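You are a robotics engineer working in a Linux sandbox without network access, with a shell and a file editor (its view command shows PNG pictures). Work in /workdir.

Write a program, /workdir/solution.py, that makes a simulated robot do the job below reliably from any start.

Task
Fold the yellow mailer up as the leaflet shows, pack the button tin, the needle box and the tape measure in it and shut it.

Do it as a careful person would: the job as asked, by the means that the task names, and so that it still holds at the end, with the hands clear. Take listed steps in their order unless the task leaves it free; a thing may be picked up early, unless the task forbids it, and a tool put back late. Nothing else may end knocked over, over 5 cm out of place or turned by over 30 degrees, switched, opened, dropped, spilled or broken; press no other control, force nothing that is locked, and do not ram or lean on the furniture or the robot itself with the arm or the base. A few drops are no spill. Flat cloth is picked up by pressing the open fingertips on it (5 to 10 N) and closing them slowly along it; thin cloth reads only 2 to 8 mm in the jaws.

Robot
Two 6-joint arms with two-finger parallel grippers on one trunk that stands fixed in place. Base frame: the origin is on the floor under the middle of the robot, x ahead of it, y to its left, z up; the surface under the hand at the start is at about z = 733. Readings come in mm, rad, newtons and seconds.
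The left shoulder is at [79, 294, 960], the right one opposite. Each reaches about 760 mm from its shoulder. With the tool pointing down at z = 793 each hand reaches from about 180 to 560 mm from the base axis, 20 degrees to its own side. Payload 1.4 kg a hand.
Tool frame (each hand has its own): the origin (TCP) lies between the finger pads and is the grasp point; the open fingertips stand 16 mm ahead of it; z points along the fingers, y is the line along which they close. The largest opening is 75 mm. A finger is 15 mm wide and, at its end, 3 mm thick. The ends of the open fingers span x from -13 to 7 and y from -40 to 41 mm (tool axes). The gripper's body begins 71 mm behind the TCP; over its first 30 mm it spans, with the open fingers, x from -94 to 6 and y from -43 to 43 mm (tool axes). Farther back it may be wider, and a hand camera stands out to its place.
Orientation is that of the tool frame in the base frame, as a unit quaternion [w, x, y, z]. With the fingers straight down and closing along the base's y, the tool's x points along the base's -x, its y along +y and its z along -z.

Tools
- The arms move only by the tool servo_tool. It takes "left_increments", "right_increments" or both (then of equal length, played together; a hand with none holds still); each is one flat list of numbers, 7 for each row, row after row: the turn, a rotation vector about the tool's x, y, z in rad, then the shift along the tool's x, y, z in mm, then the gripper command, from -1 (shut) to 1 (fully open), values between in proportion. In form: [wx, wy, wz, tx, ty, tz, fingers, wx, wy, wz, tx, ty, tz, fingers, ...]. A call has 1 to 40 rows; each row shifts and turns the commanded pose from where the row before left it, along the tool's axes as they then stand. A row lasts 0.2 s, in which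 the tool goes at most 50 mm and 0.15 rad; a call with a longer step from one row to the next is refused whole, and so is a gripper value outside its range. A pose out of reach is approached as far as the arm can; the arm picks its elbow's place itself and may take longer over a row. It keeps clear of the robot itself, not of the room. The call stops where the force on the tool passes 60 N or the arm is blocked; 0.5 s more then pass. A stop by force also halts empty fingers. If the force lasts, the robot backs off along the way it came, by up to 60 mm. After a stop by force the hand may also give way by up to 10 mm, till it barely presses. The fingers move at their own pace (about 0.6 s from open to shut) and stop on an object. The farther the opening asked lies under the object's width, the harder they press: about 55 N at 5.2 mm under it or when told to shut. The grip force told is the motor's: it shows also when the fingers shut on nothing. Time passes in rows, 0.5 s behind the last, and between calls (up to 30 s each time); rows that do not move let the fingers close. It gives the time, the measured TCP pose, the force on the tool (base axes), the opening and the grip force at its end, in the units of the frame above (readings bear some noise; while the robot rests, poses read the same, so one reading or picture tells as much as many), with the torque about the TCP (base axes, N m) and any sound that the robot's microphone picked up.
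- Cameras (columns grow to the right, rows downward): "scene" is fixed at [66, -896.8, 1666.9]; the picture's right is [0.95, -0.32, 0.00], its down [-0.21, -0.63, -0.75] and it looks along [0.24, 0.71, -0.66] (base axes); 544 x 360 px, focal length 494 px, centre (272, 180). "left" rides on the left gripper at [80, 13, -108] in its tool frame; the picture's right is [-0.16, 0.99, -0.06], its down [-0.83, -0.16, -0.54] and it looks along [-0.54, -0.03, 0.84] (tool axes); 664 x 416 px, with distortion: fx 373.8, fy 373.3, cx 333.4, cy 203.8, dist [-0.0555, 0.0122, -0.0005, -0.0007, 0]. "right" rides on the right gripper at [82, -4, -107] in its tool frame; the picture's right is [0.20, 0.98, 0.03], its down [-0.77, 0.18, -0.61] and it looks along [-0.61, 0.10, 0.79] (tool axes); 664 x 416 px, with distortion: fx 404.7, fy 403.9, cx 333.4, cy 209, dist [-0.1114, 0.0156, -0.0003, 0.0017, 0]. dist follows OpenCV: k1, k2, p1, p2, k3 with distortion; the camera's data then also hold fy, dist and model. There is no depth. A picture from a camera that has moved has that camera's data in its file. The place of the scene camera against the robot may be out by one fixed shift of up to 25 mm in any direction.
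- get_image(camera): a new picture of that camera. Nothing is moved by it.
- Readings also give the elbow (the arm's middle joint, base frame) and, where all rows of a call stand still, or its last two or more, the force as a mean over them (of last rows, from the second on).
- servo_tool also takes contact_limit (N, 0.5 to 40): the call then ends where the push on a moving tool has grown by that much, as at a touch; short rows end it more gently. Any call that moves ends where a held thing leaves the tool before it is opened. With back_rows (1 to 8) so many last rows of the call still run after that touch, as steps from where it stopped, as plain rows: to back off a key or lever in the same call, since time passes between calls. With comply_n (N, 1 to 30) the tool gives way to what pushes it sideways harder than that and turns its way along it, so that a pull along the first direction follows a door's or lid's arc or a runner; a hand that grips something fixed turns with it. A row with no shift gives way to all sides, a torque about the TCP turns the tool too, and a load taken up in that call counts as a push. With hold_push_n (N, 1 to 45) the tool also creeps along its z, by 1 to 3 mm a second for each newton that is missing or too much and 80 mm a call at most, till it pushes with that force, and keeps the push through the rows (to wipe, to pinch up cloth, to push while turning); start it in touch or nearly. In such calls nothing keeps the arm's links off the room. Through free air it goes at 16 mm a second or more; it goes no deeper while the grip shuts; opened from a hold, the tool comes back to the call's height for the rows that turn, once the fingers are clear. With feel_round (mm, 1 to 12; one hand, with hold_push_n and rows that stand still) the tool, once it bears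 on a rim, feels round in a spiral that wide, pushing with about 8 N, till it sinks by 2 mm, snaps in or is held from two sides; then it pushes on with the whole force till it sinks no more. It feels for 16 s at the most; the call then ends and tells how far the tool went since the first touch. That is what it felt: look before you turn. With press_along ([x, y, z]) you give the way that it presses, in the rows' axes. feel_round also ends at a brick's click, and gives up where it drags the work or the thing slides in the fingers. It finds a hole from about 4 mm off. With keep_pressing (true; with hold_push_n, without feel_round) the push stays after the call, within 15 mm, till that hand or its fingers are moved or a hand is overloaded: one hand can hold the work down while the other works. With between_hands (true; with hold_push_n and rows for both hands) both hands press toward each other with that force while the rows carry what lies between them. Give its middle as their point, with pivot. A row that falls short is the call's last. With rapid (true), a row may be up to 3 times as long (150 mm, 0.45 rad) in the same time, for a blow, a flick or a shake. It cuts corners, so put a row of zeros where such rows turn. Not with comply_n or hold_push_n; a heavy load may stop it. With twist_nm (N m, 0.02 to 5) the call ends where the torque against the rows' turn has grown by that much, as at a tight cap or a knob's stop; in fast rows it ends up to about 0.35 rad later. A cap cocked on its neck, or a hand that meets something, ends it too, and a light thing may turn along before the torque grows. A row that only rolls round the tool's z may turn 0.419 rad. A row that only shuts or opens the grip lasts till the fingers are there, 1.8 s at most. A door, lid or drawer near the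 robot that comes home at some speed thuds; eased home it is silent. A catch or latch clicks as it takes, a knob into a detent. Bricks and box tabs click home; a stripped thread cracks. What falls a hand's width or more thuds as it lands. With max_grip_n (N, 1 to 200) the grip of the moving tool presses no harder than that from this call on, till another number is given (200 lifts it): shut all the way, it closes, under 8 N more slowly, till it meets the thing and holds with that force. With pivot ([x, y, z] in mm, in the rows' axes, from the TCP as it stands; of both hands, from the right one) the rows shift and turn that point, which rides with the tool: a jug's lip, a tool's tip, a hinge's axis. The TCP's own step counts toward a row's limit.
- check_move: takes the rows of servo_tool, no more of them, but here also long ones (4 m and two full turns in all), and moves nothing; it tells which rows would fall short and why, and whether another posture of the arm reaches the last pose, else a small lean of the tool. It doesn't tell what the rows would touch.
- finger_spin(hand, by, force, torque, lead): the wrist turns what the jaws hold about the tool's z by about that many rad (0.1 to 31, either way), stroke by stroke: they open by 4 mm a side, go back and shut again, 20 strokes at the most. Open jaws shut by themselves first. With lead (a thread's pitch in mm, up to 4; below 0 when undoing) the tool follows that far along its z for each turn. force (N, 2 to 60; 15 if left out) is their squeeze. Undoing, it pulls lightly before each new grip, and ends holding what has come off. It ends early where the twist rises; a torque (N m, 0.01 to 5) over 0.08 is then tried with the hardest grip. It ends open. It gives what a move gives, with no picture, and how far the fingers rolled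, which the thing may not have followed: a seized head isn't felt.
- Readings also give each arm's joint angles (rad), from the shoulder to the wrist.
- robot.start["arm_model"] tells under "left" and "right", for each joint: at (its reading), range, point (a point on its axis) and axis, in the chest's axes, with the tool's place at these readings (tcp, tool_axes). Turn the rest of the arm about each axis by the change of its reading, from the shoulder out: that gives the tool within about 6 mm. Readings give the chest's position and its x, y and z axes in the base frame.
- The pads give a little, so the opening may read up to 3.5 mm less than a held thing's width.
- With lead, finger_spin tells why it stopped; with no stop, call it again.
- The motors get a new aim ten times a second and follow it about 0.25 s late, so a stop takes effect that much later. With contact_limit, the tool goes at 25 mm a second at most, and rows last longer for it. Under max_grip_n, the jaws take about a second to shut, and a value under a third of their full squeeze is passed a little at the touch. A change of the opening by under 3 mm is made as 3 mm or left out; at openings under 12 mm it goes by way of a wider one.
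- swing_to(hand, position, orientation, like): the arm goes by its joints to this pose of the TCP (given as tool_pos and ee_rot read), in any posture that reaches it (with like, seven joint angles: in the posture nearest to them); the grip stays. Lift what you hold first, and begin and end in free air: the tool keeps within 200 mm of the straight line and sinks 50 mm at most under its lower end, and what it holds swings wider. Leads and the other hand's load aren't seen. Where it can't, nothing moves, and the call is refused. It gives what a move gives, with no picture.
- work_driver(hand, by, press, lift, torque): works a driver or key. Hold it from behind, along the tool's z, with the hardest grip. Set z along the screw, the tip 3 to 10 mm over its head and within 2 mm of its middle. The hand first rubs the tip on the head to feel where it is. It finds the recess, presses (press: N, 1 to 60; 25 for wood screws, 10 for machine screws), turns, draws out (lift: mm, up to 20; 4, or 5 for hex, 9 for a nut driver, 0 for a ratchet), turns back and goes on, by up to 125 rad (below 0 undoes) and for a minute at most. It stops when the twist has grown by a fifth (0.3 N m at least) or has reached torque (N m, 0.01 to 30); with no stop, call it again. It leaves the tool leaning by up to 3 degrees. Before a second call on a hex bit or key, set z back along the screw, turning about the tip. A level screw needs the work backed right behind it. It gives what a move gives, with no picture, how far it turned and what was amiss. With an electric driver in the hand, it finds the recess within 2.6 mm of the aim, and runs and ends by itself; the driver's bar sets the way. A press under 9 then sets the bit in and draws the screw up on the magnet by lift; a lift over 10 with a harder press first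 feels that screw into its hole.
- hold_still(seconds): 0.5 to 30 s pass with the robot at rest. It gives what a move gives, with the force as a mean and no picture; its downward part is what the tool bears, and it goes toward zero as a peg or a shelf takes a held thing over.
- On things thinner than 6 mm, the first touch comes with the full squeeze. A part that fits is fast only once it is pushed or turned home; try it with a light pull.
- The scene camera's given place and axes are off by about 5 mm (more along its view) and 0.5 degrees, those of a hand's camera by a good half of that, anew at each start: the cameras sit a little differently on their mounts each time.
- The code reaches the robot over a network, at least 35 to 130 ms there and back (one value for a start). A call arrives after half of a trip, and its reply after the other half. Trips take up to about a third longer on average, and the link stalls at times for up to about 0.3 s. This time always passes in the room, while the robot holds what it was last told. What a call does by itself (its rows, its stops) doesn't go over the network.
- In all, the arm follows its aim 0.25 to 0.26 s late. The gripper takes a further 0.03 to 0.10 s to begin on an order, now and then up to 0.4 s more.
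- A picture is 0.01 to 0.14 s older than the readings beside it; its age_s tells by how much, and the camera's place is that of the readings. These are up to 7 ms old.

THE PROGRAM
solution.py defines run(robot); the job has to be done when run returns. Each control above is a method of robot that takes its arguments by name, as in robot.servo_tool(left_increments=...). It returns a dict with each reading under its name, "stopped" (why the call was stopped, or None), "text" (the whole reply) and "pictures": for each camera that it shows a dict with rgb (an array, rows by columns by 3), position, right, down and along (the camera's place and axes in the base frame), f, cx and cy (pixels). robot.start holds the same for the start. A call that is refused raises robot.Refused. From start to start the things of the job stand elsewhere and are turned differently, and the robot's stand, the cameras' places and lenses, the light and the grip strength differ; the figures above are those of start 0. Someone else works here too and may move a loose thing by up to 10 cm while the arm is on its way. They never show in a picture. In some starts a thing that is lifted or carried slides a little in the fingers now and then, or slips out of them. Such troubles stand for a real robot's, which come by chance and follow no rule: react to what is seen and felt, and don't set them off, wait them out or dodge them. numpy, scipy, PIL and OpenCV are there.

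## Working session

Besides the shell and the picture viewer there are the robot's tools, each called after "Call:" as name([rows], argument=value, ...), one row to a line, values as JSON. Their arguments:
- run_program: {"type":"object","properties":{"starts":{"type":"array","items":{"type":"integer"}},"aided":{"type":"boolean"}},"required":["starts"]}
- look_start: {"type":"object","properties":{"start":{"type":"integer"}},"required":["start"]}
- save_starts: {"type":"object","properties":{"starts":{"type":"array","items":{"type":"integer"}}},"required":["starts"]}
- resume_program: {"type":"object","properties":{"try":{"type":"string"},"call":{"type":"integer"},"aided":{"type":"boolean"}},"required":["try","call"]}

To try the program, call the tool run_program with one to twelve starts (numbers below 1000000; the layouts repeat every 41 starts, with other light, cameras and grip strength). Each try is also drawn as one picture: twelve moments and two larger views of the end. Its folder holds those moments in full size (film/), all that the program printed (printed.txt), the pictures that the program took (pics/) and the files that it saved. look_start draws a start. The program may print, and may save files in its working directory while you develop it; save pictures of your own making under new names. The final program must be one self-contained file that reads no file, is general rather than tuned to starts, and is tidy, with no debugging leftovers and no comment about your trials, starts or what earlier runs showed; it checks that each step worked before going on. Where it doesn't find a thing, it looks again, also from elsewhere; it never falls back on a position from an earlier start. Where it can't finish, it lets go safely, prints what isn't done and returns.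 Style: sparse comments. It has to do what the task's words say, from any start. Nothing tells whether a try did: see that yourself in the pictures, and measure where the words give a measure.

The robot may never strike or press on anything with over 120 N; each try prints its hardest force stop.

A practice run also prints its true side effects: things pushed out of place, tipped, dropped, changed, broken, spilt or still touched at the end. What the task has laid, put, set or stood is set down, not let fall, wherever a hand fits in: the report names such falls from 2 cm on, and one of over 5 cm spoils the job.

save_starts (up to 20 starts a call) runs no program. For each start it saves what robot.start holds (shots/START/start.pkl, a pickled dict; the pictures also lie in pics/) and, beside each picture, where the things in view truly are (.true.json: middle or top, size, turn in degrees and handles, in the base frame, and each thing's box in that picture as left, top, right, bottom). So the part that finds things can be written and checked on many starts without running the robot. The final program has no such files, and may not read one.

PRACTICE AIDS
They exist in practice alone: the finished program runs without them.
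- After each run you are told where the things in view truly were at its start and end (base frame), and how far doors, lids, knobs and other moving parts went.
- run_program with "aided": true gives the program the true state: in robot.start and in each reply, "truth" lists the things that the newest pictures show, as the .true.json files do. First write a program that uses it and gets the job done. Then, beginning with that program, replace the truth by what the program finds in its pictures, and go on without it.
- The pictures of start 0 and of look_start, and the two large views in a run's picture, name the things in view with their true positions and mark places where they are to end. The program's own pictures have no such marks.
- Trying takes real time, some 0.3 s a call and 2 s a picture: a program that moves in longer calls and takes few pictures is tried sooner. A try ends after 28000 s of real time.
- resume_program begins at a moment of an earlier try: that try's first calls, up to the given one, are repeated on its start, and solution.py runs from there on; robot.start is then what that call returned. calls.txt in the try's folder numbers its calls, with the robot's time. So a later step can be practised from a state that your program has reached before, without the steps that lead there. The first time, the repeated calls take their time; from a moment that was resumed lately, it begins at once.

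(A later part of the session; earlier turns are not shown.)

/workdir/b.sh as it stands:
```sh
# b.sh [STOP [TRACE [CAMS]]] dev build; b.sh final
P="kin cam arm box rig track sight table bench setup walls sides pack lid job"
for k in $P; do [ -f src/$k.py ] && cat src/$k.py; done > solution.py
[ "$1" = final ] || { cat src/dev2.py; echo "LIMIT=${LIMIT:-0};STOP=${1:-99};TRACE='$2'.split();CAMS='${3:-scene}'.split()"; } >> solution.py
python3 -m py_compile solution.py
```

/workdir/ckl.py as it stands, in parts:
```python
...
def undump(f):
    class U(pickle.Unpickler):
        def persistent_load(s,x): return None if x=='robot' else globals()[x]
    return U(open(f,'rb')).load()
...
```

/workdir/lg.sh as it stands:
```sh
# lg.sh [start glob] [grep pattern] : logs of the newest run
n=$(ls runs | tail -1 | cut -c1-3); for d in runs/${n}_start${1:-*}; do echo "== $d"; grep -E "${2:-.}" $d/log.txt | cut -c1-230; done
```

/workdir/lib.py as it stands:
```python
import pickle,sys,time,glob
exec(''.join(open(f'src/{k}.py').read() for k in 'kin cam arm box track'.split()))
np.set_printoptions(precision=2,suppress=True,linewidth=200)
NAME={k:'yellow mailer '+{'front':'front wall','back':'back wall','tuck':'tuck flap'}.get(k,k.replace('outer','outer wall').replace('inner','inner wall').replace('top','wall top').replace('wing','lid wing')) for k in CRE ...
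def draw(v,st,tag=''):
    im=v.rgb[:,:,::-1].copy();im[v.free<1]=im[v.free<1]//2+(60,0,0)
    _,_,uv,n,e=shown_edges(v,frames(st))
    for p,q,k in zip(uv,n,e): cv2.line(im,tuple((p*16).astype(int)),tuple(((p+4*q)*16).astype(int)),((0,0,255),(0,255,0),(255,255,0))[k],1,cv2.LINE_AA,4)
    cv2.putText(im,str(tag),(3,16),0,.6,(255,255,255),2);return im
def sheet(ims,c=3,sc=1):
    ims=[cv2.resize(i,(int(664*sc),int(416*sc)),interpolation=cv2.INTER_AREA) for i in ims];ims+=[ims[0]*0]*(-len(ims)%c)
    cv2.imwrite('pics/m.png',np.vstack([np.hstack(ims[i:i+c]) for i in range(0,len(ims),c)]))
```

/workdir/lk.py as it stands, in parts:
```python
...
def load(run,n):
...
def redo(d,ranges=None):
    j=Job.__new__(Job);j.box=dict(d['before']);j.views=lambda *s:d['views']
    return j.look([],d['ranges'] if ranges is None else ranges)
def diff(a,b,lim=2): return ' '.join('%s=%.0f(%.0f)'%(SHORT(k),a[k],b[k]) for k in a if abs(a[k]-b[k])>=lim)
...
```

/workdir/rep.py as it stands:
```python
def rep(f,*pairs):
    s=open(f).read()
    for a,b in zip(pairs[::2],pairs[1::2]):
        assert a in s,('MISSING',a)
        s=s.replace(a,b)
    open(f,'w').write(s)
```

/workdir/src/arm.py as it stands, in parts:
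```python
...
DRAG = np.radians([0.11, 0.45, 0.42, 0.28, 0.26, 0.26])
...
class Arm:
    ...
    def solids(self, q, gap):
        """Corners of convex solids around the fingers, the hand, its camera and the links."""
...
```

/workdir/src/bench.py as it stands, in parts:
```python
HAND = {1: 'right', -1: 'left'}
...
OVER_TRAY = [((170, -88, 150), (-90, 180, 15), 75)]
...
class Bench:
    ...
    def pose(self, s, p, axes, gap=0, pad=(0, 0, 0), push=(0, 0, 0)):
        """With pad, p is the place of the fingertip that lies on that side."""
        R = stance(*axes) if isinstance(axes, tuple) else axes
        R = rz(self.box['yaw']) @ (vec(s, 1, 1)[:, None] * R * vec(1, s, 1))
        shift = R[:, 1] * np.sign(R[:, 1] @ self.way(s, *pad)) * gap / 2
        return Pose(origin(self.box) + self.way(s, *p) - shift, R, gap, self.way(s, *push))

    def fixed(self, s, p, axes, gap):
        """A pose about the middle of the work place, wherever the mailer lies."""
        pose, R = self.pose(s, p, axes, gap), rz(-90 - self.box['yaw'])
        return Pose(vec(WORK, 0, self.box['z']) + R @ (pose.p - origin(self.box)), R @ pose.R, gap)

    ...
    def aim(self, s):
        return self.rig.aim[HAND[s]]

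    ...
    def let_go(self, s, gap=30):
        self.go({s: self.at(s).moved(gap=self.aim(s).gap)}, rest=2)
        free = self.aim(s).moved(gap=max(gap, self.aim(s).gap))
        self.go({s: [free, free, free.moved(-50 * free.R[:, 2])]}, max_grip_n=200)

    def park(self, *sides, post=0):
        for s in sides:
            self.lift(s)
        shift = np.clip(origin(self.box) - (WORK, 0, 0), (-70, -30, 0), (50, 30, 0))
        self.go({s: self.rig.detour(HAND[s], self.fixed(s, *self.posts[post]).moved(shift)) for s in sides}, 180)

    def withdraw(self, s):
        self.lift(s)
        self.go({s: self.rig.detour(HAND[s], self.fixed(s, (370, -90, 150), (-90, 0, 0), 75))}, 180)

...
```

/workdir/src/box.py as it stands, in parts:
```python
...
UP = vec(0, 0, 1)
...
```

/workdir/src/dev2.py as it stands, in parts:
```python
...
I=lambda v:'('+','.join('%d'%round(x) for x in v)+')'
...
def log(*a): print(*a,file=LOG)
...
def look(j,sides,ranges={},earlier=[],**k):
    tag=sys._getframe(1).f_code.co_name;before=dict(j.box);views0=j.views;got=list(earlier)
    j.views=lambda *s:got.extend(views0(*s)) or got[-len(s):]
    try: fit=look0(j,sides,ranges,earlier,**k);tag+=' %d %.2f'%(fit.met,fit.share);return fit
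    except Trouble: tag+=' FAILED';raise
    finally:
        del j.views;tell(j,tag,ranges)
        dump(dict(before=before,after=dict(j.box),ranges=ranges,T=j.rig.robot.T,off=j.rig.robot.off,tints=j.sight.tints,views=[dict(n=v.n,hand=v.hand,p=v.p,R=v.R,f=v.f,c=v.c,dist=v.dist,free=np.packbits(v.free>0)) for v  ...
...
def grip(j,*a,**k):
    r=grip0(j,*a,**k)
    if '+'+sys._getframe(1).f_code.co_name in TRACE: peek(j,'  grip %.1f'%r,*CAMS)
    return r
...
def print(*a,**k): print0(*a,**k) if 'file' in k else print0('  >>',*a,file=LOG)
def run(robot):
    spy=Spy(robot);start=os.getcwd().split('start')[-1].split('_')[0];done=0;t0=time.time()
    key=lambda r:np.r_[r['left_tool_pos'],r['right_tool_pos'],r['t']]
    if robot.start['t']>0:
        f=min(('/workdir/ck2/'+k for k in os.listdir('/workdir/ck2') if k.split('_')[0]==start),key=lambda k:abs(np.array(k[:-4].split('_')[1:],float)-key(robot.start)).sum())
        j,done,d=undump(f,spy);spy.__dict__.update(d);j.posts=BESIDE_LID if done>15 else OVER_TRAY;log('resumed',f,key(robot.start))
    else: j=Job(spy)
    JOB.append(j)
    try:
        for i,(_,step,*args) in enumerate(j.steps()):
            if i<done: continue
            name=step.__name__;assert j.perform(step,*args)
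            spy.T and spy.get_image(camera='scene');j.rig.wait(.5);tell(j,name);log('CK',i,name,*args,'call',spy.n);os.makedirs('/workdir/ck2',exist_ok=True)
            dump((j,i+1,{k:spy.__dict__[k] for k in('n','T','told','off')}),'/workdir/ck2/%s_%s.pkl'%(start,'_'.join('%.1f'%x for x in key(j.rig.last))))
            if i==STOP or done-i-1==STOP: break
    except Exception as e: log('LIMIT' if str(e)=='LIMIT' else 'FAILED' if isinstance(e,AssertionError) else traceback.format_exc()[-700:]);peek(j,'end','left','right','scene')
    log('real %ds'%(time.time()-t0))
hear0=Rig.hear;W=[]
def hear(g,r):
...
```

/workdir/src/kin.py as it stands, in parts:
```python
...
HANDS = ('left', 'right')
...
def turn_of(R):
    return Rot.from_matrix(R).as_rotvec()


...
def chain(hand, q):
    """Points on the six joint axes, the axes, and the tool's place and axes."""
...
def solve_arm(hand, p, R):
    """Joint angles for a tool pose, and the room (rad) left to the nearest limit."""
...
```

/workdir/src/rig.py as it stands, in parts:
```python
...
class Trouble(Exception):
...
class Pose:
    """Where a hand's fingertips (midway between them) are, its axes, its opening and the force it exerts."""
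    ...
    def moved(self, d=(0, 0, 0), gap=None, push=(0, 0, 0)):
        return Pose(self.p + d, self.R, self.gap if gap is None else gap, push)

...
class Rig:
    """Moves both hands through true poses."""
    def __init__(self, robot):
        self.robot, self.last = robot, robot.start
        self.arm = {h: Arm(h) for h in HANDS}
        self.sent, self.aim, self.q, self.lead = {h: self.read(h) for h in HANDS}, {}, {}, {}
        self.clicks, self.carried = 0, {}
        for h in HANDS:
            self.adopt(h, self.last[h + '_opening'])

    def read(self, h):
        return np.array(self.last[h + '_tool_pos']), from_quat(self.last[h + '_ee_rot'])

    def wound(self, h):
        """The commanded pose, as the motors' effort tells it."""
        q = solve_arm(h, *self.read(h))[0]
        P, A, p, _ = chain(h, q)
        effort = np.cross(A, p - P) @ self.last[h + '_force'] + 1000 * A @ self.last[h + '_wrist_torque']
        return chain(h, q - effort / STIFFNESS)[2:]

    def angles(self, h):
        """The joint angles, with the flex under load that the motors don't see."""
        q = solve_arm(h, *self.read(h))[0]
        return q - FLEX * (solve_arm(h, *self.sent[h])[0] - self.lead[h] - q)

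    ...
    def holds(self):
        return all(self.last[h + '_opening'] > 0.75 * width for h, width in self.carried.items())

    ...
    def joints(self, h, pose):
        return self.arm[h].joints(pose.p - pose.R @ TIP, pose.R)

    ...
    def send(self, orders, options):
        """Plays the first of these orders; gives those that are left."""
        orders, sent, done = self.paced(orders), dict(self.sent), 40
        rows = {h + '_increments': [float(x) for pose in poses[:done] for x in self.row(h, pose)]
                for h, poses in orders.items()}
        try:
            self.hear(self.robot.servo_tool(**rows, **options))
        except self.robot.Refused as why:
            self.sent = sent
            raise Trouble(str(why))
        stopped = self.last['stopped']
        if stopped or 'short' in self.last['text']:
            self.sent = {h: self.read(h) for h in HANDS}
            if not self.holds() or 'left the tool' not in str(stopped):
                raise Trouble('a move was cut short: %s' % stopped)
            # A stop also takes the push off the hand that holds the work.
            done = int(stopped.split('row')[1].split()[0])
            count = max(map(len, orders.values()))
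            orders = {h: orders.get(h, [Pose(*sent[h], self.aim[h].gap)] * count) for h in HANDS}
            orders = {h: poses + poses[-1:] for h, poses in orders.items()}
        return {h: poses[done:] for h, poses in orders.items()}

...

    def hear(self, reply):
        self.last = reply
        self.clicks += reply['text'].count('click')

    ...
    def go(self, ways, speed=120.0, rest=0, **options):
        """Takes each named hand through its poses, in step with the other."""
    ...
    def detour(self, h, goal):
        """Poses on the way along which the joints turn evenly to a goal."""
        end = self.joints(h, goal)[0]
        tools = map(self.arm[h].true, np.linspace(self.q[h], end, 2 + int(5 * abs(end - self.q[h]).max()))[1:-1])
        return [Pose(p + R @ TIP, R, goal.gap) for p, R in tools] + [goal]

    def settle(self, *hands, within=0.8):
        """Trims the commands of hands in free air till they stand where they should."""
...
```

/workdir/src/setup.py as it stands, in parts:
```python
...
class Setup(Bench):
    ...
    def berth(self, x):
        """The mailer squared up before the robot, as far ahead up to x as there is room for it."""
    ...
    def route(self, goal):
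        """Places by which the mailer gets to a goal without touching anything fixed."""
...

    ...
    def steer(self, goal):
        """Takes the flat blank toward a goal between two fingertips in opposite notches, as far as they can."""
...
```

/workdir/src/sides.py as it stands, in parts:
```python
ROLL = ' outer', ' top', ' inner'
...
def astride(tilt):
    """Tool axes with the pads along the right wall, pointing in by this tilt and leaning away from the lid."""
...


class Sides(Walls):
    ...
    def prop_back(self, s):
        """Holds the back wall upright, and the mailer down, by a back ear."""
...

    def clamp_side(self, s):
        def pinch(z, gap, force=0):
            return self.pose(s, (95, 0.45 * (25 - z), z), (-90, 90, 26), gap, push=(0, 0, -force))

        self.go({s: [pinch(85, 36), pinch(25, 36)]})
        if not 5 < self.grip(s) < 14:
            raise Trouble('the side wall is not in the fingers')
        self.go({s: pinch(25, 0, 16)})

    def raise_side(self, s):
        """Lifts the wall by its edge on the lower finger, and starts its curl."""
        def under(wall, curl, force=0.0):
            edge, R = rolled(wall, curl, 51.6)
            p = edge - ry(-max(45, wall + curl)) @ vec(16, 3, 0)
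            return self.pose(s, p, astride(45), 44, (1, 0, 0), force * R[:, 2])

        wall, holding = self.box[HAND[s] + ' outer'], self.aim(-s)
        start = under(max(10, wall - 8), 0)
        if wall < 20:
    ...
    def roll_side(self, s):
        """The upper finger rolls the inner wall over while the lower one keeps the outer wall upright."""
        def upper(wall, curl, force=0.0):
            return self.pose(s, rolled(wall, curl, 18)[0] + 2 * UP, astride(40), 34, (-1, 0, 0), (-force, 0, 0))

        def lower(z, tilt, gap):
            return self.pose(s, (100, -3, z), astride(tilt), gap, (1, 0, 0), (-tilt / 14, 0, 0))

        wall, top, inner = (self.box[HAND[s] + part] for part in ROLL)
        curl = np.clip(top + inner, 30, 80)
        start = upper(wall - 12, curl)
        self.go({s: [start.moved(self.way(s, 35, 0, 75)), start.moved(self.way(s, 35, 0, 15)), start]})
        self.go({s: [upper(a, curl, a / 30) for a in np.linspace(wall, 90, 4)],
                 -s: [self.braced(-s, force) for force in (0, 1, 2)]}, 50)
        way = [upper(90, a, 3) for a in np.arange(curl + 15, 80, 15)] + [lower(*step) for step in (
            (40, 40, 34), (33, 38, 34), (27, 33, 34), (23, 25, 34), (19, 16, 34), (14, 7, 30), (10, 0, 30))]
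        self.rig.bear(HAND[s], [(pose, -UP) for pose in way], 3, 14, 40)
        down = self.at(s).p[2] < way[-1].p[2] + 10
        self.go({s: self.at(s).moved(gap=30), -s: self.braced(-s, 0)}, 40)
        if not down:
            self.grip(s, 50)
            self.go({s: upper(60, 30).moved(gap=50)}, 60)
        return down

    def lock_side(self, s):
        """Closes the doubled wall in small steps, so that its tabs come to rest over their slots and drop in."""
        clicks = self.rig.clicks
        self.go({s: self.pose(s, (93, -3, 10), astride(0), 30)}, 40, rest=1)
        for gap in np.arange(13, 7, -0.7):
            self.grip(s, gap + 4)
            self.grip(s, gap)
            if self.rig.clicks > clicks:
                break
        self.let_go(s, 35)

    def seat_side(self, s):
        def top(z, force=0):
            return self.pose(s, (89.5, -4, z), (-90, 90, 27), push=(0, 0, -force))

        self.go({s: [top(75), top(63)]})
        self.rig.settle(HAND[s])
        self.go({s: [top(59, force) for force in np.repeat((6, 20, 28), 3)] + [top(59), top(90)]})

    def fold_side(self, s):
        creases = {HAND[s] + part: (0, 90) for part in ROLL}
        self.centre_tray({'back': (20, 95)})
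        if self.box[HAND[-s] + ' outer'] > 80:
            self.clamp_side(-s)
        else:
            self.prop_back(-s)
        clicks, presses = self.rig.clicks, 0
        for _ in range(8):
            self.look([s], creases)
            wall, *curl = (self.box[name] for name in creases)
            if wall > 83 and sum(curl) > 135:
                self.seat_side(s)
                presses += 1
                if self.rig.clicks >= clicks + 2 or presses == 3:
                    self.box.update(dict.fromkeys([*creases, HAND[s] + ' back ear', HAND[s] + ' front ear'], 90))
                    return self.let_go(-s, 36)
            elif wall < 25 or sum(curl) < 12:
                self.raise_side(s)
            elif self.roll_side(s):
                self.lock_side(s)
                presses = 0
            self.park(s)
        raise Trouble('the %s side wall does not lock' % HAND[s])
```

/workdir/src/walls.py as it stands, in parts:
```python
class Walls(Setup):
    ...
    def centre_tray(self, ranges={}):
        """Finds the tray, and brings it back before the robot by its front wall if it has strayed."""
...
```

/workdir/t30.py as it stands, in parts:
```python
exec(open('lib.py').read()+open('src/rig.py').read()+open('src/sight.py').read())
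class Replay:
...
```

```bash
cd /workdir
python3 - <<'E'
from rep import rep
s=open('src/dev2.py').read();open('src/dev2.py','w').write(s[:s.index('hear0=Rig')]+'''sync0=Rig.resync
def resync(g,h):
    a=g.sent[h];sync0(g,h);log('      resync',h,I(g.sent[h][0]-a[0]),I(np.degrees(turn_of(a[1].T@g.sent[h][1]))))
Rig.resync=resync
''')
s=open('src/rig.py').read();a=s.index('    def wound');b=s.index('    def angles');open('src/rig.py','w').write(s[:a]+s[b:])
rep('src/rig.py',"self.clicks, self.carried = 0, {}","self.clicks, self.carried, self.adrift = 0, {}, set()",
'''            self.sent = {h: self.read(h) for h in HANDS}
            if not self.holds()''','''            self.sent, self.adrift = {h: self.read(h) for h in HANDS}, set(HANDS)
            if not self.holds()''',
'''    def hear(self, reply):''','''    def resync(self, h):
        """After a stop the command is known only roughly. It lies midway between the rests reached from two sides."""
        self.adrift.discard(h)
        q, rests = solve_arm(h, *self.sent[h])[0], []
        for swing in (0.025, -0.025):
            self.send({h: [Pose(*chain(h, q + k * swing)[2:], self.aim[h].gap) for k in (1, 1, 0.5, 0, 0)]}, {})
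            rests.append(solve_arm(h, *self.read(h))[0])
        self.sent[h], self.lead[h] = chain(h, np.mean(rests, axis=0))[2:], DRAG.copy()

    def hear(self, reply):''')
rep('src/bench.py','''.moved(shift)) for s in sides}, 180)
''','''.moved(shift)) for s in sides}, 180)
        for s in sides:
            if HAND[s] in self.rig.adrift:
                self.rig.resync(HAND[s])
''')
rep('src/sides.py',"astride(40), 34, (-1, 0, 0)","astride(50), 42, (-1, 0, 0)","(-tilt / 14, 0, 0)","(-tilt / 20, 0, 0)",
"np.clip(top + inner, 30, 80)","np.clip(top + inner, 50, 80)","a / 30) for a","a / 36) for a","upper(90, a, 3)","upper(90, a, 2.5)",
"(40, 40, 34), (33, 38, 34), (27, 33, 34), (23, 25, 34), (19, 16, 34), (14, 7, 30), (10, 0, 30))]",
"(30, 50, 42), (25, 42, 40), (22, 33, 38), (19, 22, 35), (16, 11, 32), (12, 0, 30))]",
"3, 14, 40)","4, 12, 40)",
'''        clicks = self.rig.clicks
        self.go({s: self.pose(s, (93, -3, 10), astride(0), 30)}, 40, rest=1)
        for gap in np.arange(13, 7, -0.7):
            self.grip(s, gap + 4)
            self.grip(s, gap)
            if self.rig.clicks > clicks:
                break
        self.let_go(s, 35)
''','''        def pinch(z, gap, force=0):
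            return self.pose(s, (95, -3, z), astride(0), gap, push=(0, 0, -force))

        clicks = self.rig.clicks
        self.go({s: pinch(11, 30)}, 40, rest=1)
        for gap in np.arange(12.5, 8, -0.7):
            self.grip(s, gap + 4)
            self.grip(s, gap)
            if self.rig.clicks > clicks:
                break
        else:
            self.grip(s, 14)
            self.go({s: pinch(19, 14)}, 40, rest=1)
            self.grip(s, force=10)
            self.go({s: pinch(19, 0, 22)}, rest=4)
        self.let_go(s, 35)
''',
'''        def top(z, force=0):
            return self.pose(s, (89.5, -4, z), (-90, 90, 27), push=(0, 0, -force))

        self.go({s: [top(75), top(63)]})
        self.rig.settle(HAND[s])
''','''        def top(z, force=0, out=0):
            return self.pose(s, (89.5 + out, -4, z), astride(0), push=(-min(force, lean / 3, 3), 0, -force))

        lean = max(0, 89 - self.box[HAND[s] + ' outer'])
        self.go({s: [top(75, 0, lean), top(63, 0, lean)]})
        self.rig.settle(HAND[s])
        self.go({s: [top(59, force, lean) for force in (2, 6, 6)]})
''',"if wall > 83 and sum(curl) > 135:","if wall > 72 and sum(curl) > 135:",
"if self.rig.clicks >= clicks + 2 or presses == 3:","if wall > 83 and (self.rig.clicks >= clicks + 2 or presses >= 3):","range(8)","range(9)")
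E
sh b.sh; python3 dry.py 397 | cut -c1-900; LIMIT=170 sh b.sh -2 "+bear lock_side seat_side" "right scene"
```

```text
<crease_back_ear> <crease_back_ear> <raise_back> <start_front> <raise_front> <sweep_front_ear> <sweep_front_ear> <fold_side> <fold_side> end ; 
```

Call:
resume_program(try="100_start0", call=384, aided=true)

```text
start 0: the program ran to its end; ended at 575 s after 5 calls; force stops 0; side effects: none; picture: runs/104_start0/film.png
truly, at the start (base frame, mm): yellow mailer middle [418.0, -3.0, 735.0], turned -28.0 degrees; button tin middle [293.0, 209.0, 746.0], turned -171.0 degrees; yellow mailer inside top [420.0, 1.0, 736.0], turned -28.0 degrees; needle box middle [635.0, 321.0, 744.0], turned 172.0 degrees; tape measure middle [477.0, -244.0, 743.0], turned -159.0 degrees; yellow mailer left lid wing middle [404.0, 200.0, 735.0], turned to 0.0 degrees (shut 90.0, open 0.0); yellow mailer left back ear middle [351.0, 129.0, 735.0], turned to 0.0 degrees (shut 90.0, open 0.0); yellow mailer left wall top middle [279.0, 70.0, 735.0], turned to 0.0 degrees (shut 90.0, open 0.0); yellow mailer left inner wall middle [252.0, 84.0, 735.0], turned to 0.0 degrees (shut 90.0, open 0.0); yellow mailer left outer wall middle [306.0, 56.0, 735.0], turned to -0.0 degrees (shut 90.0, open 0.0); yellow mailer front wall middle [378.0, -79.0, 735.0], turned to 0.0 degrees (shut 90.0, open 0.0); yellow mailer left front ear middle [271.0, -22.0, 735.0], turned to -0.0 degrees (shut 90.0, open 0.0); yellow mailer lid middle [498.0, 149.0, 735.0], turned to -0.0 degrees (shut 90.0, open 0.0); yellow mailer back wall middle [458.0, 74.0, 735.0], turned to -0.0 degrees (shut 90.0, open 0.0); yellow mailer tuck flap middle [536.0, 221.0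, 735.0], turned to -0.0 degrees (shut 90.0, open 0.0); yellow mailer right front ear middle [485.0, -135.0, 735.0], turned to -0.0 degrees (shut 90.0, open 0.0)
truly, at the end (base frame, mm): yellow mailer middle [404.0, -4.0, 735.0], turned -90.0 degrees; button tin middle [399.0, 385.0, 746.0], turned -82.0 degrees; yellow mailer inside top [408.0, -4.0, 736.0], turned -90.0 degrees; needle box middle [635.0, 321.0, 744.0], turned 172.0 degrees; tape measure middle [396.0, -388.0, 743.0], turned 178.0 degrees; yellow mailer right front ear middle [367.0, -96.0, 764.0], turned to 96.6 degrees (shut 90.0, open 0.0); yellow mailer left front ear middle [367.0, 89.0, 764.0], turned to 93.7 degrees (shut 90.0, open 0.0); yellow mailer left inner wall middle [404.0, 183.0, 735.0], turned to 0.0 degrees (shut 90.0, open 0.0); yellow mailer left wall top middle [404.0, 153.0, 735.0], turned to -0.0 degrees (shut 90.0, open 0.0); yellow mailer right inner wall middle [404.0, -191.0, 735.0], turned to -0.0 degrees (shut 90.0, open 0.0); yellow mailer right wall top middle [404.0, -161.0, 735.0], turned to -0.0 degrees (shut 90.0, open 0.0); yellow mailer right outer wall middle [404.0, -130.0, 735.0], turned to 0.0 degrees (shut 90.0, open 0.0); yellow mailer left outer wall middle [404.0, 122.0, 735.0], turned to 0.0 degrees (shut 90.0, open 0.0); yellow mailer right back ear middle [468.0, -100.0, 771.0], turned to 88.2 degrees (shut 90.0, open 0.0); yellow mailer left back ear middle [467.0, 91.0, 771.0], turned to 89.6 degrees (shut 90.0, open 0.0); yellow mailer front wall middle [341.0, -4.0, 762.0], turned to 82.0 degrees (shut 90.0, open 0.0)
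truly, parts that move: yellow mailer left lid wing turns from 90 (shut) to 0 (open) degrees: 0 at the start, 0 to 0 on the way, 0 at the end; yellow mailer left back ear turns from 90 (shut) to 0 (open) degrees: 0 at the start, 0 to 89.6 on the way, 89.6 at the end; yellow mailer left wall top turns from 90 (shut) to 0 (open) degrees: 0 at the start, 0 to 0 on the way, -0 at the end; yellow mailer left inner wall turns from 90 (shut) to 0 (open) degrees: 0 at the start, 0 to 0 on the way, 0 at the end; yellow mailer left outer wall turns from 90 (shut) to 0 (open) degrees: -0 at the start, -0 to -0 on the way, 0 at the end; yellow mailer front wall turns from 90 (shut) to 0 (open) degrees: 0 at the start, 0 to 82 on the way, 82 at the end; yellow mailer left front ear turns from 90 (shut) to 0 (open) degrees: -0 at the start, -0 to 93.7 on the way, 93.7 at the end; yellow mailer lid turns from 90 (shut) to 0 (open) degrees: -0 at the start, -0 to -0 on the way, -0 at the end
```

```bash
cd /workdir; sh lg.sh | sed -E 's/err\([-0-9,]*\) //' | cut -c1-130 | head -70
```

```text
== runs/104_start0
resumed /workdir/ck2/0_316.7_173.3_899.9_347.0_-95.9_809.1_570.7.pkl [316.7 173.3 899.6 346.9 -96.  809.2 570.7]
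name__;assert j.perform(step,*args)
                              ~~~~~~~~~^^^^^^^^^^^^
  File "solution.py", line 1864, in perform
    step(*args)
    ~~~~^^^^^^^
  File "solution.py", line 1592, in fold_side
    self.centre_tray({'back': (20, 95)})
    ~~~~~~~~~~~~~~~~^^^^^^^^^^^^^^^^^^^^
  File "solution.py", line 1442, in centre_tray
    fit = self.find_mailer(ranges)
  File "solution.py", line 1008, in find_mailer
    return look_round()
  File "solution.py", line 1004, in look_round
    self.park(*HAND)
    ~~~~~~~~~^^^^^^^
  File "solution.py", line 956, in park
    if HAND[s] in self.rig.adrift:
                  ^^^^^^^^^^^^^^^
AttributeError: 'Rig' object has no attribute 'adrift'
 389  575s end: box(405,-2,-89) err(1,1,0)
real 4s
```

```bash
cd /workdir && sed -i "s/spy.__dict__.update(d);/spy.__dict__.update(d);j.rig.__dict__.setdefault('adrift',set());/" src/dev2.py; LIMIT=190 sh b.sh -2 "+bear lock_side seat_side" "right scene"
```

```text
(no output)
```

Call:
resume_program(try="100_start0", call=384, aided=true)

```text
start 0: the program ran to its end; ended at 779 s after 192 calls; force stops 0; side effects: mk box left back ear is still touched; picture: runs/105_start0/film.png
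truly, at the start (base frame, mm): yellow mailer middle [418.0, -3.0, 735.0], turned -28.0 degrees; button tin middle [293.0, 209.0, 746.0], turned -171.0 degrees; yellow mailer inside top [420.0, 1.0, 736.0], turned -28.0 degrees; needle box middle [635.0, 321.0, 744.0], turned 172.0 degrees; tape measure middle [477.0, -244.0, 743.0], turned -159.0 degrees; yellow mailer left lid wing middle [404.0, 200.0, 735.0], turned to 0.0 degrees (shut 90.0, open 0.0); yellow mailer left back ear middle [351.0, 129.0, 735.0], turned to 0.0 degrees (shut 90.0, open 0.0); yellow mailer left wall top middle [279.0, 70.0, 735.0], turned to 0.0 degrees (shut 90.0, open 0.0); yellow mailer left inner wall middle [252.0, 84.0, 735.0], turned to 0.0 degrees (shut 90.0, open 0.0); yellow mailer left outer wall middle [306.0, 56.0, 735.0], turned to -0.0 degrees (shut 90.0, open 0.0); yellow mailer front wall middle [378.0, -79.0, 735.0], turned to 0.0 degrees (shut 90.0, open 0.0); yellow mailer left front ear middle [271.0, -22.0, 735.0], turned to -0.0 degrees (shut 90.0, open 0.0); yellow mailer lid middle [498.0, 149.0, 735.0], turned to -0.0 degrees (shut 90.0, open 0.0); yellow mailer back wall middle [458.0, 74.0, 735.0], turned to -0.0 degrees (shut 90.0, open 0.0); yellow mailer tuck flap middle [536.0, 221.0, 735.0], turned to -0.0 degrees (shut 90.0, open 0.0); yellow mailer right front ear middle [485.0, -135.0, 735.0], turned to -0.0 degrees (shut 90.0, open 0.0)
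truly, at the end (base frame, mm): yellow mailer middle [406.0, -3.0, 735.0], turned -90.0 degrees; yellow mailer inside top [410.0, -3.0, 736.0], turned -90.0 degrees; needle box middle [635.0, 321.0, 744.0], turned 172.0 degrees; tape measure middle [396.0, -388.0, 743.0], turned 178.0 degrees; yellow mailer left back ear middle [438.0, 92.0, 760.0], turned to 90.1 degrees (shut 90.0, open 0.0); yellow mailer left outer wall middle [405.0, 123.0, 735.0], turned to 0.5 degrees (shut 90.0, open 0.0); yellow mailer right wall top middle [406.0, -98.0, 790.0], turned to 92.6 degrees (shut 90.0, open 0.0); yellow mailer left front ear middle [371.0, 90.0, 762.0], turned to 93.5 degrees (shut 90.0, open 0.0); yellow mailer right lid wing middle [463.0, -110.0, 849.0], turned to 0.0 degrees (shut 90.0, open 0.0); yellow mailer left wall top middle [405.0, 154.0, 735.0], turned to -0.0 degrees (shut 90.0, open 0.0); yellow mailer right inner wall middle [406.0, -94.0, 762.0], turned to 86.6 degrees (shut 90.0, open 0.0); yellow mailer right outer wall middle [406.0, -101.0, 763.0], turned to 89.8 degrees (shut 90.0, open 0.0); yellow mailer right front ear middle [372.0, -98.0, 762.0], turned to 89.6 degrees (shut 90.0, open 0.0); yellow mailer left lid wing middle [463.0, 104.0, 849.0], turned to 0.0 degrees (shut 90.0, open 0.0); yellow mailer left inner wall middle [405.0, 184.0, 736.0], turned to -0.0 degrees (shut 90.0, open 0.0); yellow mailer back wall middle [464.0, -3.0, 762.0], turned to 91.4 degrees (shut 90.0, open 0.0)
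truly, parts that move: yellow mailer left lid wing turns from 90 (shut) to 0 (open) degrees: 0 at the start, 0 to 0 on the way, 0 at the end; yellow mailer left back ear turns from 90 (shut) to 0 (open) degrees: 0 at the start, 0 to 93.5 on the way, 90.1 at the end; yellow mailer left wall top turns from 90 (shut) to 0 (open) degrees: 0 at the start, 0 to 0 on the way, -0 at the end; yellow mailer left inner wall turns from 90 (shut) to 0 (open) degrees: 0 at the start, 0 to 0 on the way, -0 at the end; yellow mailer left outer wall turns from 90 (shut) to 0 (open) degrees: -0 at the start, -0 to 4.7 on the way, 0.5 at the end; yellow mailer front wall turns from 90 (shut) to 0 (open) degrees: 0 at the start, 0 to 87.9 on the way, 87.9 at the end; yellow mailer left front ear turns from 90 (shut) to 0 (open) degrees: -0 at the start, -0 to 93.7 on the way, 93.5 at the end; yellow mailer lid turns from 90 (shut) to 0 (open) degrees: -0 at the start, -1.1 to -0 on the way, -1 at the end
```

```bash
cd /workdir; sh lg.sh | sed -E 's/err\([-0-9,]*\) //' | cut -c1-130 | head -70
```

```text
== runs/105_start0
resumed /workdir/ck2/0_316.7_173.3_899.9_347.0_-95.9_809.1_570.7.pkl [316.7 173.3 899.6 346.9 -96.  809.2 570.7]
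 389  576s look_round 916 0.90: b=~39 box(405,-2,-90) err(1,1,0)
 396  587s fold_side 335 0.75: b=90 Ro=~-1 Rt=~1 Ri=~0 box(406,-2,-89) l e(2,0,1) P(0,0,-16) g2
 406  611s fold_side 319 0.75: Ro=~53 Rt=44~47 Ri=2~-3 box(402,1,-90) l e(1,1,1) P(0,0,-16) g2
 411  619s     bear: Ro=90 Rt=74 Ri=6 LbE=92 r e(-1,-2,-7) P(-2,0,-4) g42 l e(2,0,1) P(2,0,-16) g2
 414  621s     bear: Rt=81 Ri=11 RbE=90 r e(1,-1,-1) P(-2,0,-3) g42 l e(2,0,1) P(2,0,-16) g2
 417  623s     bear: Rt=83 Ri=18 r e(1,1,5) P(-2,0,-2) g41 l e(2,0,1) P(2,0,-16) g2
 420  624s     bear: Rt=87 Ri=30 r e(1,2,7) P(-2,0,-3) g38 l e(1,0,1) P(2,0,-16) g2
 423  625s     bear: Rt=91 Ri=46 RfE=94 r e(0,3,5) P(-1,0,-5) g35 l e(1,0,1) P(2,0,-16) g2
 426  627s     bear: f=85 Rt=95 Ri=59 RfE=90 r e(0,-2,-6) P(-1,0,-6) g32 l e(2,0,1) P(2,0,-16) g2
 429  628s     bear: Ri=63 r e(0,-3,-5) P(0,0,-4) g29 l e(2,0,1) P(2,0,-16) g2
 432  629s     bear: r e(0,-4,-6) P(0,0,-2) g29 l e(2,0,1) P(2,0,-16) g2
 435  630s     bear: r e(0,-4,-5) P(0,0,0) g29 l e(2,0,1) P(2,0,-16) g2
 438  631s     bear: r e(0,-4,-6) P(0,0,0) g29 l e(2,0,1) P(2,0,-16) g2
 441  632s     bear: l e(2,0,1) P(2,0,-16) g2
      bear 0.0
 445  634s   lock_side+6: r e(-8,0,-4) P(0,0,0) g29 l e(1,1,1) P(0,0,-16) g2
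  ! 446 ['stopped in row 4 (right hand): the held thing left the tool; the commanded pose is now the measured one']
  ! 450 ['stopped in row 4 (right hand): the held thing left the tool; the commanded pose is now the measured one']
 465  660s   lock_side+14: Rt=74 Ri=105 LbE=90 l e(2,0,0) P(0,0,-16) g2
 469  666s   lock_side+16: r e(2,-2,2) P(0,0,-22) g9 l e(2,0,0) P(0,0,-16) g2
      resync right (-2,-1,0) (0,0,0)
 477  677s fold_side 352 0.74: f=83 Ro=~79 Rt=76~85 Ri=~85 box(405,2,-89) l e(2,0,0) P(0,0,-16) g2
 480  681s   seat_side+5: Ri=103 l e(2,0,0) P(0,0,-16) g2
  ! 485 ['heard: click, click']
 487  686s   seat_side+7: Rt=80 Ri=99 r e(-4,0,3) P(-3,0,-6) g0 l e(2,0,0) P(0,0,-16) g2
 490  691s   seat_side+8: Rt=93 Ri=87 l e(2,0,0) P(0,0,-16) g2
 494  695s fold_side 360 0.77: f=88 Ro=~79 Rt=93~87 Ri=~86 box(406,1,-90) l e(2,0,0) P(0,0,-16) g2
 497  699s   seat_side+5: l e(2,0,0) P(0,0,-16) g2
 504  703s   seat_side+7: r e(-5,-1,2) P(-3,0,-6) g0 l e(2,0,0) P(0,0,-16) g2
 507  708s   seat_side+8: l e(2,0,0) P(0,0,-16) g2
 511  712s fold_side 359 0.78: Ro=~79 Rt=93~90 Ri=~90 box(406,0,-90) l e(2,0,0) P(0,0,-16) g2
 514  716s   seat_side+5: l e(3,0,0) P(0,0,-16) g2
 521  721s   seat_side+7: r e(-6,-2,2) P(-3,0,-6) g0 l e(3,0,0) P(0,0,-16) g2
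 524  726s   seat_side+8: l e(3,0,0) P(0,0,-16) g2
 528  730s fold_side 352 0.76: Ro=~79 Rt=93~90 Ri=~90 box(406,0,-90) l e(3,0,0) P(0,0,-16) g2
 531  734s   seat_side+5: l e(3,0,0) P(0,0,-16) g2
 538  738s   seat_side+7: r e(-3,-1,2) P(-3,0,-6) g0 l e(3,0,0) P(0,0,-16) g2
 541  743s   seat_side+8: l e(3,0,0) P(0,0,-16) g2
 545  748s fold_side 366 0.78: Ro=~79 Rt=93~86 Ri=~86 box(407,0,-90) l e(3,0,0) P(0,0,-16) g2
 548  751s   seat_side+5: l e(3,0,0) P(0,0,-16) g2
 555  756s   seat_side+7: r e(-3,-1,2) P(-3,0,-6) g0 l e(3,0,0) P(0,0,-16) g2
 558  761s   seat_side+8: l e(3,0,0) P(0,0,-16) g2
 562  765s fold_side 357 0.77: Ro=~79 Rt=93~90 Ri=~90 box(406,1,-90) l e(3,0,0) P(0,0,-16) g2
 565  769s   seat_side+5: l e(3,0,-1) P(0,0,-16) g2
 572  773s   seat_side+7: r e(0,-2,2) P(-3,0,-6) g0 l e(3,0,-1) P(0,0,-16) g2
LIMIT
 576  779s end: box(406,1,-90) l e(3,0,-1) P(0,0,-16) g2
real 444s
```

```bash
cd /workdir && cat lk.py; sed -n 1,115p src/track.py | grep -n "def " ; python3 lk.py 105 477 494; python3 - <<'E'
import pickle,glob
for f in sorted(glob.glob('runs/10[0-5]*/look*.pkl')):
    d=pickle.load(open(f,'rb')) if 0 else None
E
```

```text
# lk.py RUN n... : redo looks offline, draw -> pics/m.png
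import pickle,sys,glob,os,time
exec(open('solution.py').read().split('import pickle')[0]);exec(open('lib.py').read().split('\n',2)[2])
SHORT=lambda k:''.join({'left':'L','right':'R','front':'f','back':'b','ear':'E','outer':'o','inner':'i','top':'t','wing':'W'}.get(w,w) for w in k.split())
def load(run,n):
    run=sorted(glob.glob(f'runs/{run}*'))[0];d=pickle.load(open(f'{run}/look{int(n):04d}.pkl','rb'))
    calls=[int(l.split()[0]) for l in open(run+'/calls.txt') if 'get_image' in l];pics=sorted(glob.glob(run+'/pics/*.png'),key=lambda f:int(f.split('/')[-1].split('_')[0]))
    of=dict(zip(calls[::-1],pics[::-1]));views=[]
    for i,v in enumerate(d['views']):
        f=of[v.get('n',int(n)-len(d['views'])+1+i)];assert v['hand'] in f
        w=View(dict(rgb=cv2.imread(f)[:,:,::-1],f=v['f'][0],fy=v['f'][1],cx=v['c'][0]+.5,cy=v['c'][1]+.5,dist=v['dist'],position=v['p'],right=v['R'][:,0],down=v['R'][:,1],along=v['R'][:,2]),np.median(d['tints'][v['hand']],0))
        w.free=np.unpackbits(v['free']).reshape(w.free.shape).astype('f4');w.hide([]);w.hand=v['hand'];views.append(w)
    d['views']=views;T=d['T'];m=T.get('yellow mailer')
    d['true']={**d['after'],**{k:T[NAME[k]]['now'] for k in CREASES if NAME[k] in T}}
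    if m: d['true'].update(zip(PLACE,vec(*m['centre'][:2],m['yaw'])+d['off']))
    return d
def redo(d,ranges=None):
    j=Job.__new__(Job);j.box=dict(d['before']);j.views=lambda *s:d['views']
    return j.look([],d['ranges'] if ranges is None else ranges)
def diff(a,b,lim=2): return ' '.join('%s=%.0f(%.0f)'%(SHORT(k),a[k],b[k]) for k in a if abs(a[k]-b[k])>=lim)
if __name__=='__main__':
    ims=[]
    for n in sys.argv[2:]:
        d=load(sys.argv[1],n)
        try: fit=redo(d);print(n,fit.met,round(fit.share,2),'before',diff(d['before'],d['true']),'| after',diff(fit.state,d['true']));ims+=[draw(v,fit.state,n) for v in fit.views]
        except Trouble as e: print(n,e,diff(d['before'],d['true']));ims+=[draw(v,d['true'],n) for v in d['views']]
    sheet(ims,2,1 if len(ims)<=4 else .75)
3:def survey_pattern():
28:def origin(state):
32:def frames(state):
39:def carry(panels, owner, points):
43:def shown_edges(view, panels):
70:def edge_strength(view, uv, normal, kind, radius):
81:def silhouette(view, panels):
89:def likeness(views, state, slack):
103:def climb(score, x, steps):
477 352 0.74 before x=402(405) y=1(-2) f=91(83) Ro=53(90) Rt=47(76) Ri=-3(106) RfE=97(90) LbE=92(90) | after y=2(-2) Ro=79(90) Rt=85(76) Ri=85(106) RfE=97(90) LbE=93(90)
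494 360 0.77 before y=2(-2) f=91(88) Ro=79(90) Rt=85(93) RfE=97(90) LbE=92(90) | after y=1(-2) Ro=79(90) Rt=87(93) RfE=101(90) LbE=93(90)
```

View /workdir/pics/m.png

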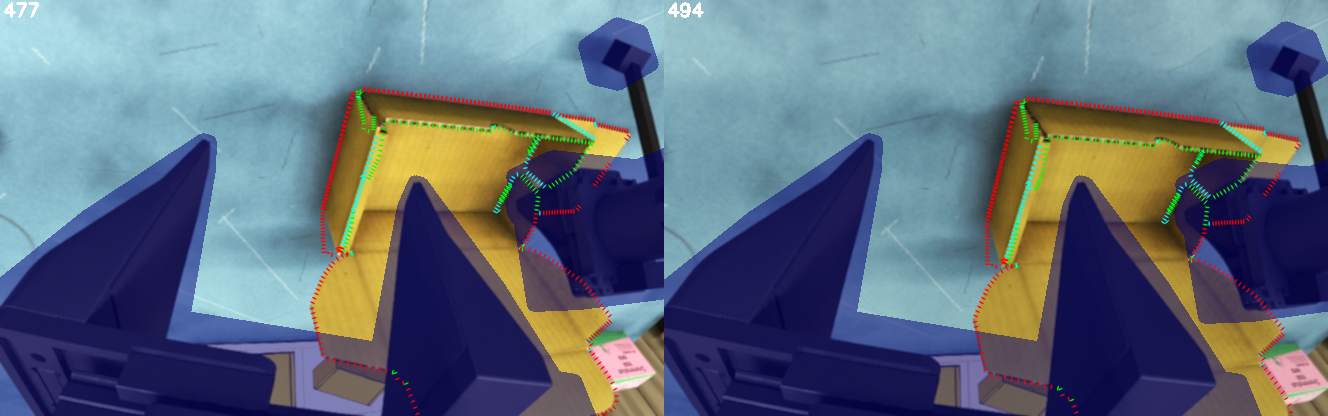

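```bash
cd /workdir
python3 - <<'E'
from rep import rep
s=open('src/sides.py').read();a=s.index('    def seat_side')
open('src/sides.py','w').write(s[:a]+'''    def seat_side(self, s):
        def top(z, force=0):
            return self.pose(s, (90.5, -4, z), astride(0), push=(0, 0, -force))

        self.go({s: [top(75), top(63)]})
        self.rig.settle(HAND[s])
        self.go({s: [top(59, force) for force in np.repeat((6, 16, 24), 3)] + [top(59), top(90)]})

    def fold_side(self, s):
        creases, front = {HAND[s] + part: (0, 90) for part in ROLL}, {'front': (70, 100)}
        self.centre_tray({'back': (20, 95), **front})
        if self.box[HAND[-s] + ' outer'] > 80:
            self.clamp_side(-s)
        else:
            self.prop_back(-s)
        clicks, presses = self.rig.clicks, 0
        for _ in range(9):
            self.look([s], creases)
            wall, *curl = (self.box[name] for name in creases)
            if wall > 72 and sum(curl) > 135:
                self.box.update(dict.fromkeys([*creases, HAND[s] + ' back ear', HAND[s] + ' front ear'], 90))
                if presses >= (1 if self.rig.clicks >= clicks + 2 else 3):
                    return self.let_go(-s, 36)
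                self.look([s], front)
                self.seat_side(s)
                presses += 1
            elif wall < 25 or sum(curl) < 12:
                self.raise_side(s)
            elif self.roll_side(s):
                self.lock_side(s)
                presses = 0
            self.park(s)
        raise Trouble('the %s side wall does not lock' % HAND[s])
''')
E
sh b.sh; python3 - <<'E'
from lk import *
for n in (477,494,545):
    d=load('105',n);d['before']=dict(d['after']);d['before'].update({'right'+k:90 for k in(' outer',' top',' inner',' back ear',' front ear')})
    f=redo(d,{'front':(70,100)});print(f.met,f.share,diff(f.state,d['true']))
E
grep -B3 -A8 "robot's body" runs/100_start8/log.txt | head -16 | cut -c1-330; sed -n 96,100p runs/100_start8/calls.txt | cut -c1-200
```

```text
361 0.81859410430839 y=2(-2) Rt=90(76) Ri=90(106) LbE=93(90)
366 0.8551401869158879 y=1(-2) Rt=90(93) Ri=90(87) LbE=93(90)
369 0.858139534883721 y=-0(-2) Rt=91(93) Ri=90(87) LbE=93(90)
  80   needle box (251,176,734) seen (254,175,732,171) true(249,175,746,-10,0)
  93   needle box (401,486,734) seen (401,485,734,29) true(391,486,746,30,0)
  98  121s look_round 807 0.94: box(347,-103,-76) err(-1,0,0)
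  ! 99 ["left hand out of reach, approached as far as the arm can: row 22 (row 22: the arm would meet the robot's body; short by 17.0 mm and 0.017 rad)"]
  >> trouble: a move was cut short: None
 115  148s look_round 797 0.95: box(347,-103,-76) err(-1,0,0) r e(2,-3,-6) P(0,0,0) g75
  ! 116 ["left hand out of reach, approached as far as the arm can: row 21 (row 21: the arm would meet the robot's body; short by 4.0 mm and 0.035 rad)"]
  >> trouble: a move was cut short: None
 132  174s look_round 800 0.94: box(347,-102,-76) err(-1,1,0)
  ! 133 ["left hand out of reach, approached as far as the arm can: row 21 (row 21: the arm would meet the robot's body; short by 6.0 mm and 0.07 rad)"]
  >> trouble: a move was cut short: None
FAILED
 148  199s end: box(347,-102,-76) err(-1,1,0)
real 172s
96 121.9 s hold_still
97 122.0 s get_image
98 122.1 s get_image
99 127.4 s servo_tool
100 128.4 s servo_tool
```

```bash
cd /workdir && cat ckl.py; ls ck2 | grep "^8_"; cat > t8.py <<'E'
exec(open('ckl.py').read())
import glob
j=undump(sorted(glob.glob('ck2/8_*'),key=os.path.getmtime)[-1],None)[0];j.box.update(x=347,y=-103,yaw=-76);print(j.table.front,j.berth(397)['x'])
def push(paths):
    for s,p in paths.items():
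        h=HAND[s];j.rig.q[h]=j.rig.joints(h,j.fixed(s,*OVER_TRAY[0]).moved((-58,-30,0)))[0]
        for pose in j.rig.detour(h,p[0].moved(40*UP))+[p[0].moved(9*UP),p[-1]]:
            q,room=j.rig.joints(h,pose);so=j.rig.arm[h].solids(q,0)
            print(h[0],pose.p.round(),np.degrees(q).round(),[I(c[np.hypot(np.maximum(c[:,0]-135,0),np.maximum(abs(c[:,2]-835)-50,0)).argmin()]) for c in so[2:4]+so[-2:]])
j.push=push
j.steer(j.route(j.berth(397))[0])
E
python3 t8.py
```

```text
import pickle,os,sys
src=open('solution.py').read();exec(src.split('import pickle')[0])
def undump(f):
    class U(pickle.Unpickler):
        def persistent_load(s,x): return None if x=='robot' else globals()[x]
    return U(open(f,'rb')).load()
def cks(start): return sorted(('ck2/'+k for k in os.listdir('ck2') if k.split('_')[0]==str(start)),key=os.path.getmtime)
8_344.9_110.4_865.5_346.0_-110.0_864.7_57.0.pkl
  File "/workdir/t8.py", line 3, in <module>
    j=undump(sorted(glob.glob('ck2/8_*'),key=os.path.getmtime)[-1],None)[0];j.box.update(x=347,y=-103,yaw=-76);print(j.table.front,j.berth(397)['x'])
      ~~~~~~^^^^^^^^^^^^^^^^^^^^^^^^^^^^^^^^^^^^^^^^^^^^^^^^^^^^^^^^^^^^
TypeError: undump() takes 1 positional argument but 2 were given
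```

```bash
cd /workdir && sed -i "s/undump(sorted(glob.glob('ck2\/8_\*'),key=os.path.getmtime)\[-1\],None)/undump(cks(8)[-1])/; s/^import glob/I=lambda v:tuple(int(x) for x in v)/" t8.py; python3 t8.py
```

```text
196 347.0
r [ 305. -206.  876.] [ 11.   9. 116.  53.  77.  12.] [(300, -290, 934), (202, -248, 992), (328, -268, 1032), (304, -231, 999)]
r [ 350. -214.  861.] [ 10.  19. 106.  53.  80.  10.] [(340, -156, 945), (247, -252, 978), (354, -239, 1043), (349, -231, 985)]
r [ 392. -224.  838.] [ 9. 29. 96. 53. 82.  7.] [(380, -162, 919), (287, -229, 960), (396, -238, 1022), (391, -233, 964)]
r [ 430. -236.  809.] [ 8. 39. 87. 53. 85.  5.] [(416, -170, 887), (325, -237, 931), (433, -239, 993), (428, -238, 935)]
r [ 462. -250.  774.] [ 7. 50. 77. 53. 88.  2.] [(447, -180, 848), (357, -247, 896), (466, -242, 957), (461, -244, 899)]
r [ 462. -250.  743.] [ 7. 53. 79. 48. 88.  2.] [(447, -180, 817), (357, -247, 865), (466, -242, 926), (461, -244, 868)]
r [ 407. -149.  734.] [24. 49. 90. 41. 88.  2.] [(373, -87, 808), (306, -176, 856), (406, -129, 918), (403, -131, 859)]
l [255. 131. 868.] [ 29.   5. 122.  49.  79.  15.] [(231, 83, 955), (163, 200, 979), (279, 139, 1024), (256, 146, 992)]
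l [253. 121. 852.] [ 34.   8. 121.  47.  81.   4.] [(212, 80, 936), (162, 186, 967), (273, 111, 1010), (249, 120, 978)]
l [250. 109. 836.] [ 40.  12. 121.  45.  83.  -7.] [(196, 79, 918), (177, 195, 950), (264, 82, 997), (240, 94, 964)]
l [248.  96. 820.] [ 45.  16. 120.  43.  85. -18.] [(184, 81, 899), (197, 196, 935), (251, 55, 982), (226, 69, 948)]
l [245.  81. 805.] [ 51.  19. 119.  41.  87. -30.] [(177, 82, 881), (221, 188, 921), (234, 29, 967), (210, 45, 933)]
l [240.  63. 789.] [ 56.  23. 118.  39.  89. -41.] [(156, -15, 868), (239, 141, 909), (214, 5, 951), (191, 23, 916)]
l [232.  44. 774.] [ 62.  26. 117.  37.  91. -52.] [(127, -10, 848), (250, 115, 896), (191, -15, 935), (168, 4, 899)]
l [232.  44. 743.] [ 62.  31. 119.  31.  91. -52.] [(127, -10, 857), (250, 115, 865), (172, 9, 929), (168, 4, 868)]
l [287. 149. 734.] [ 40.  28. 128.  25.  91. -51.] [(211, 59, 848), (276, 222, 856), (243, 110, 918), (240, 105, 859)]
```

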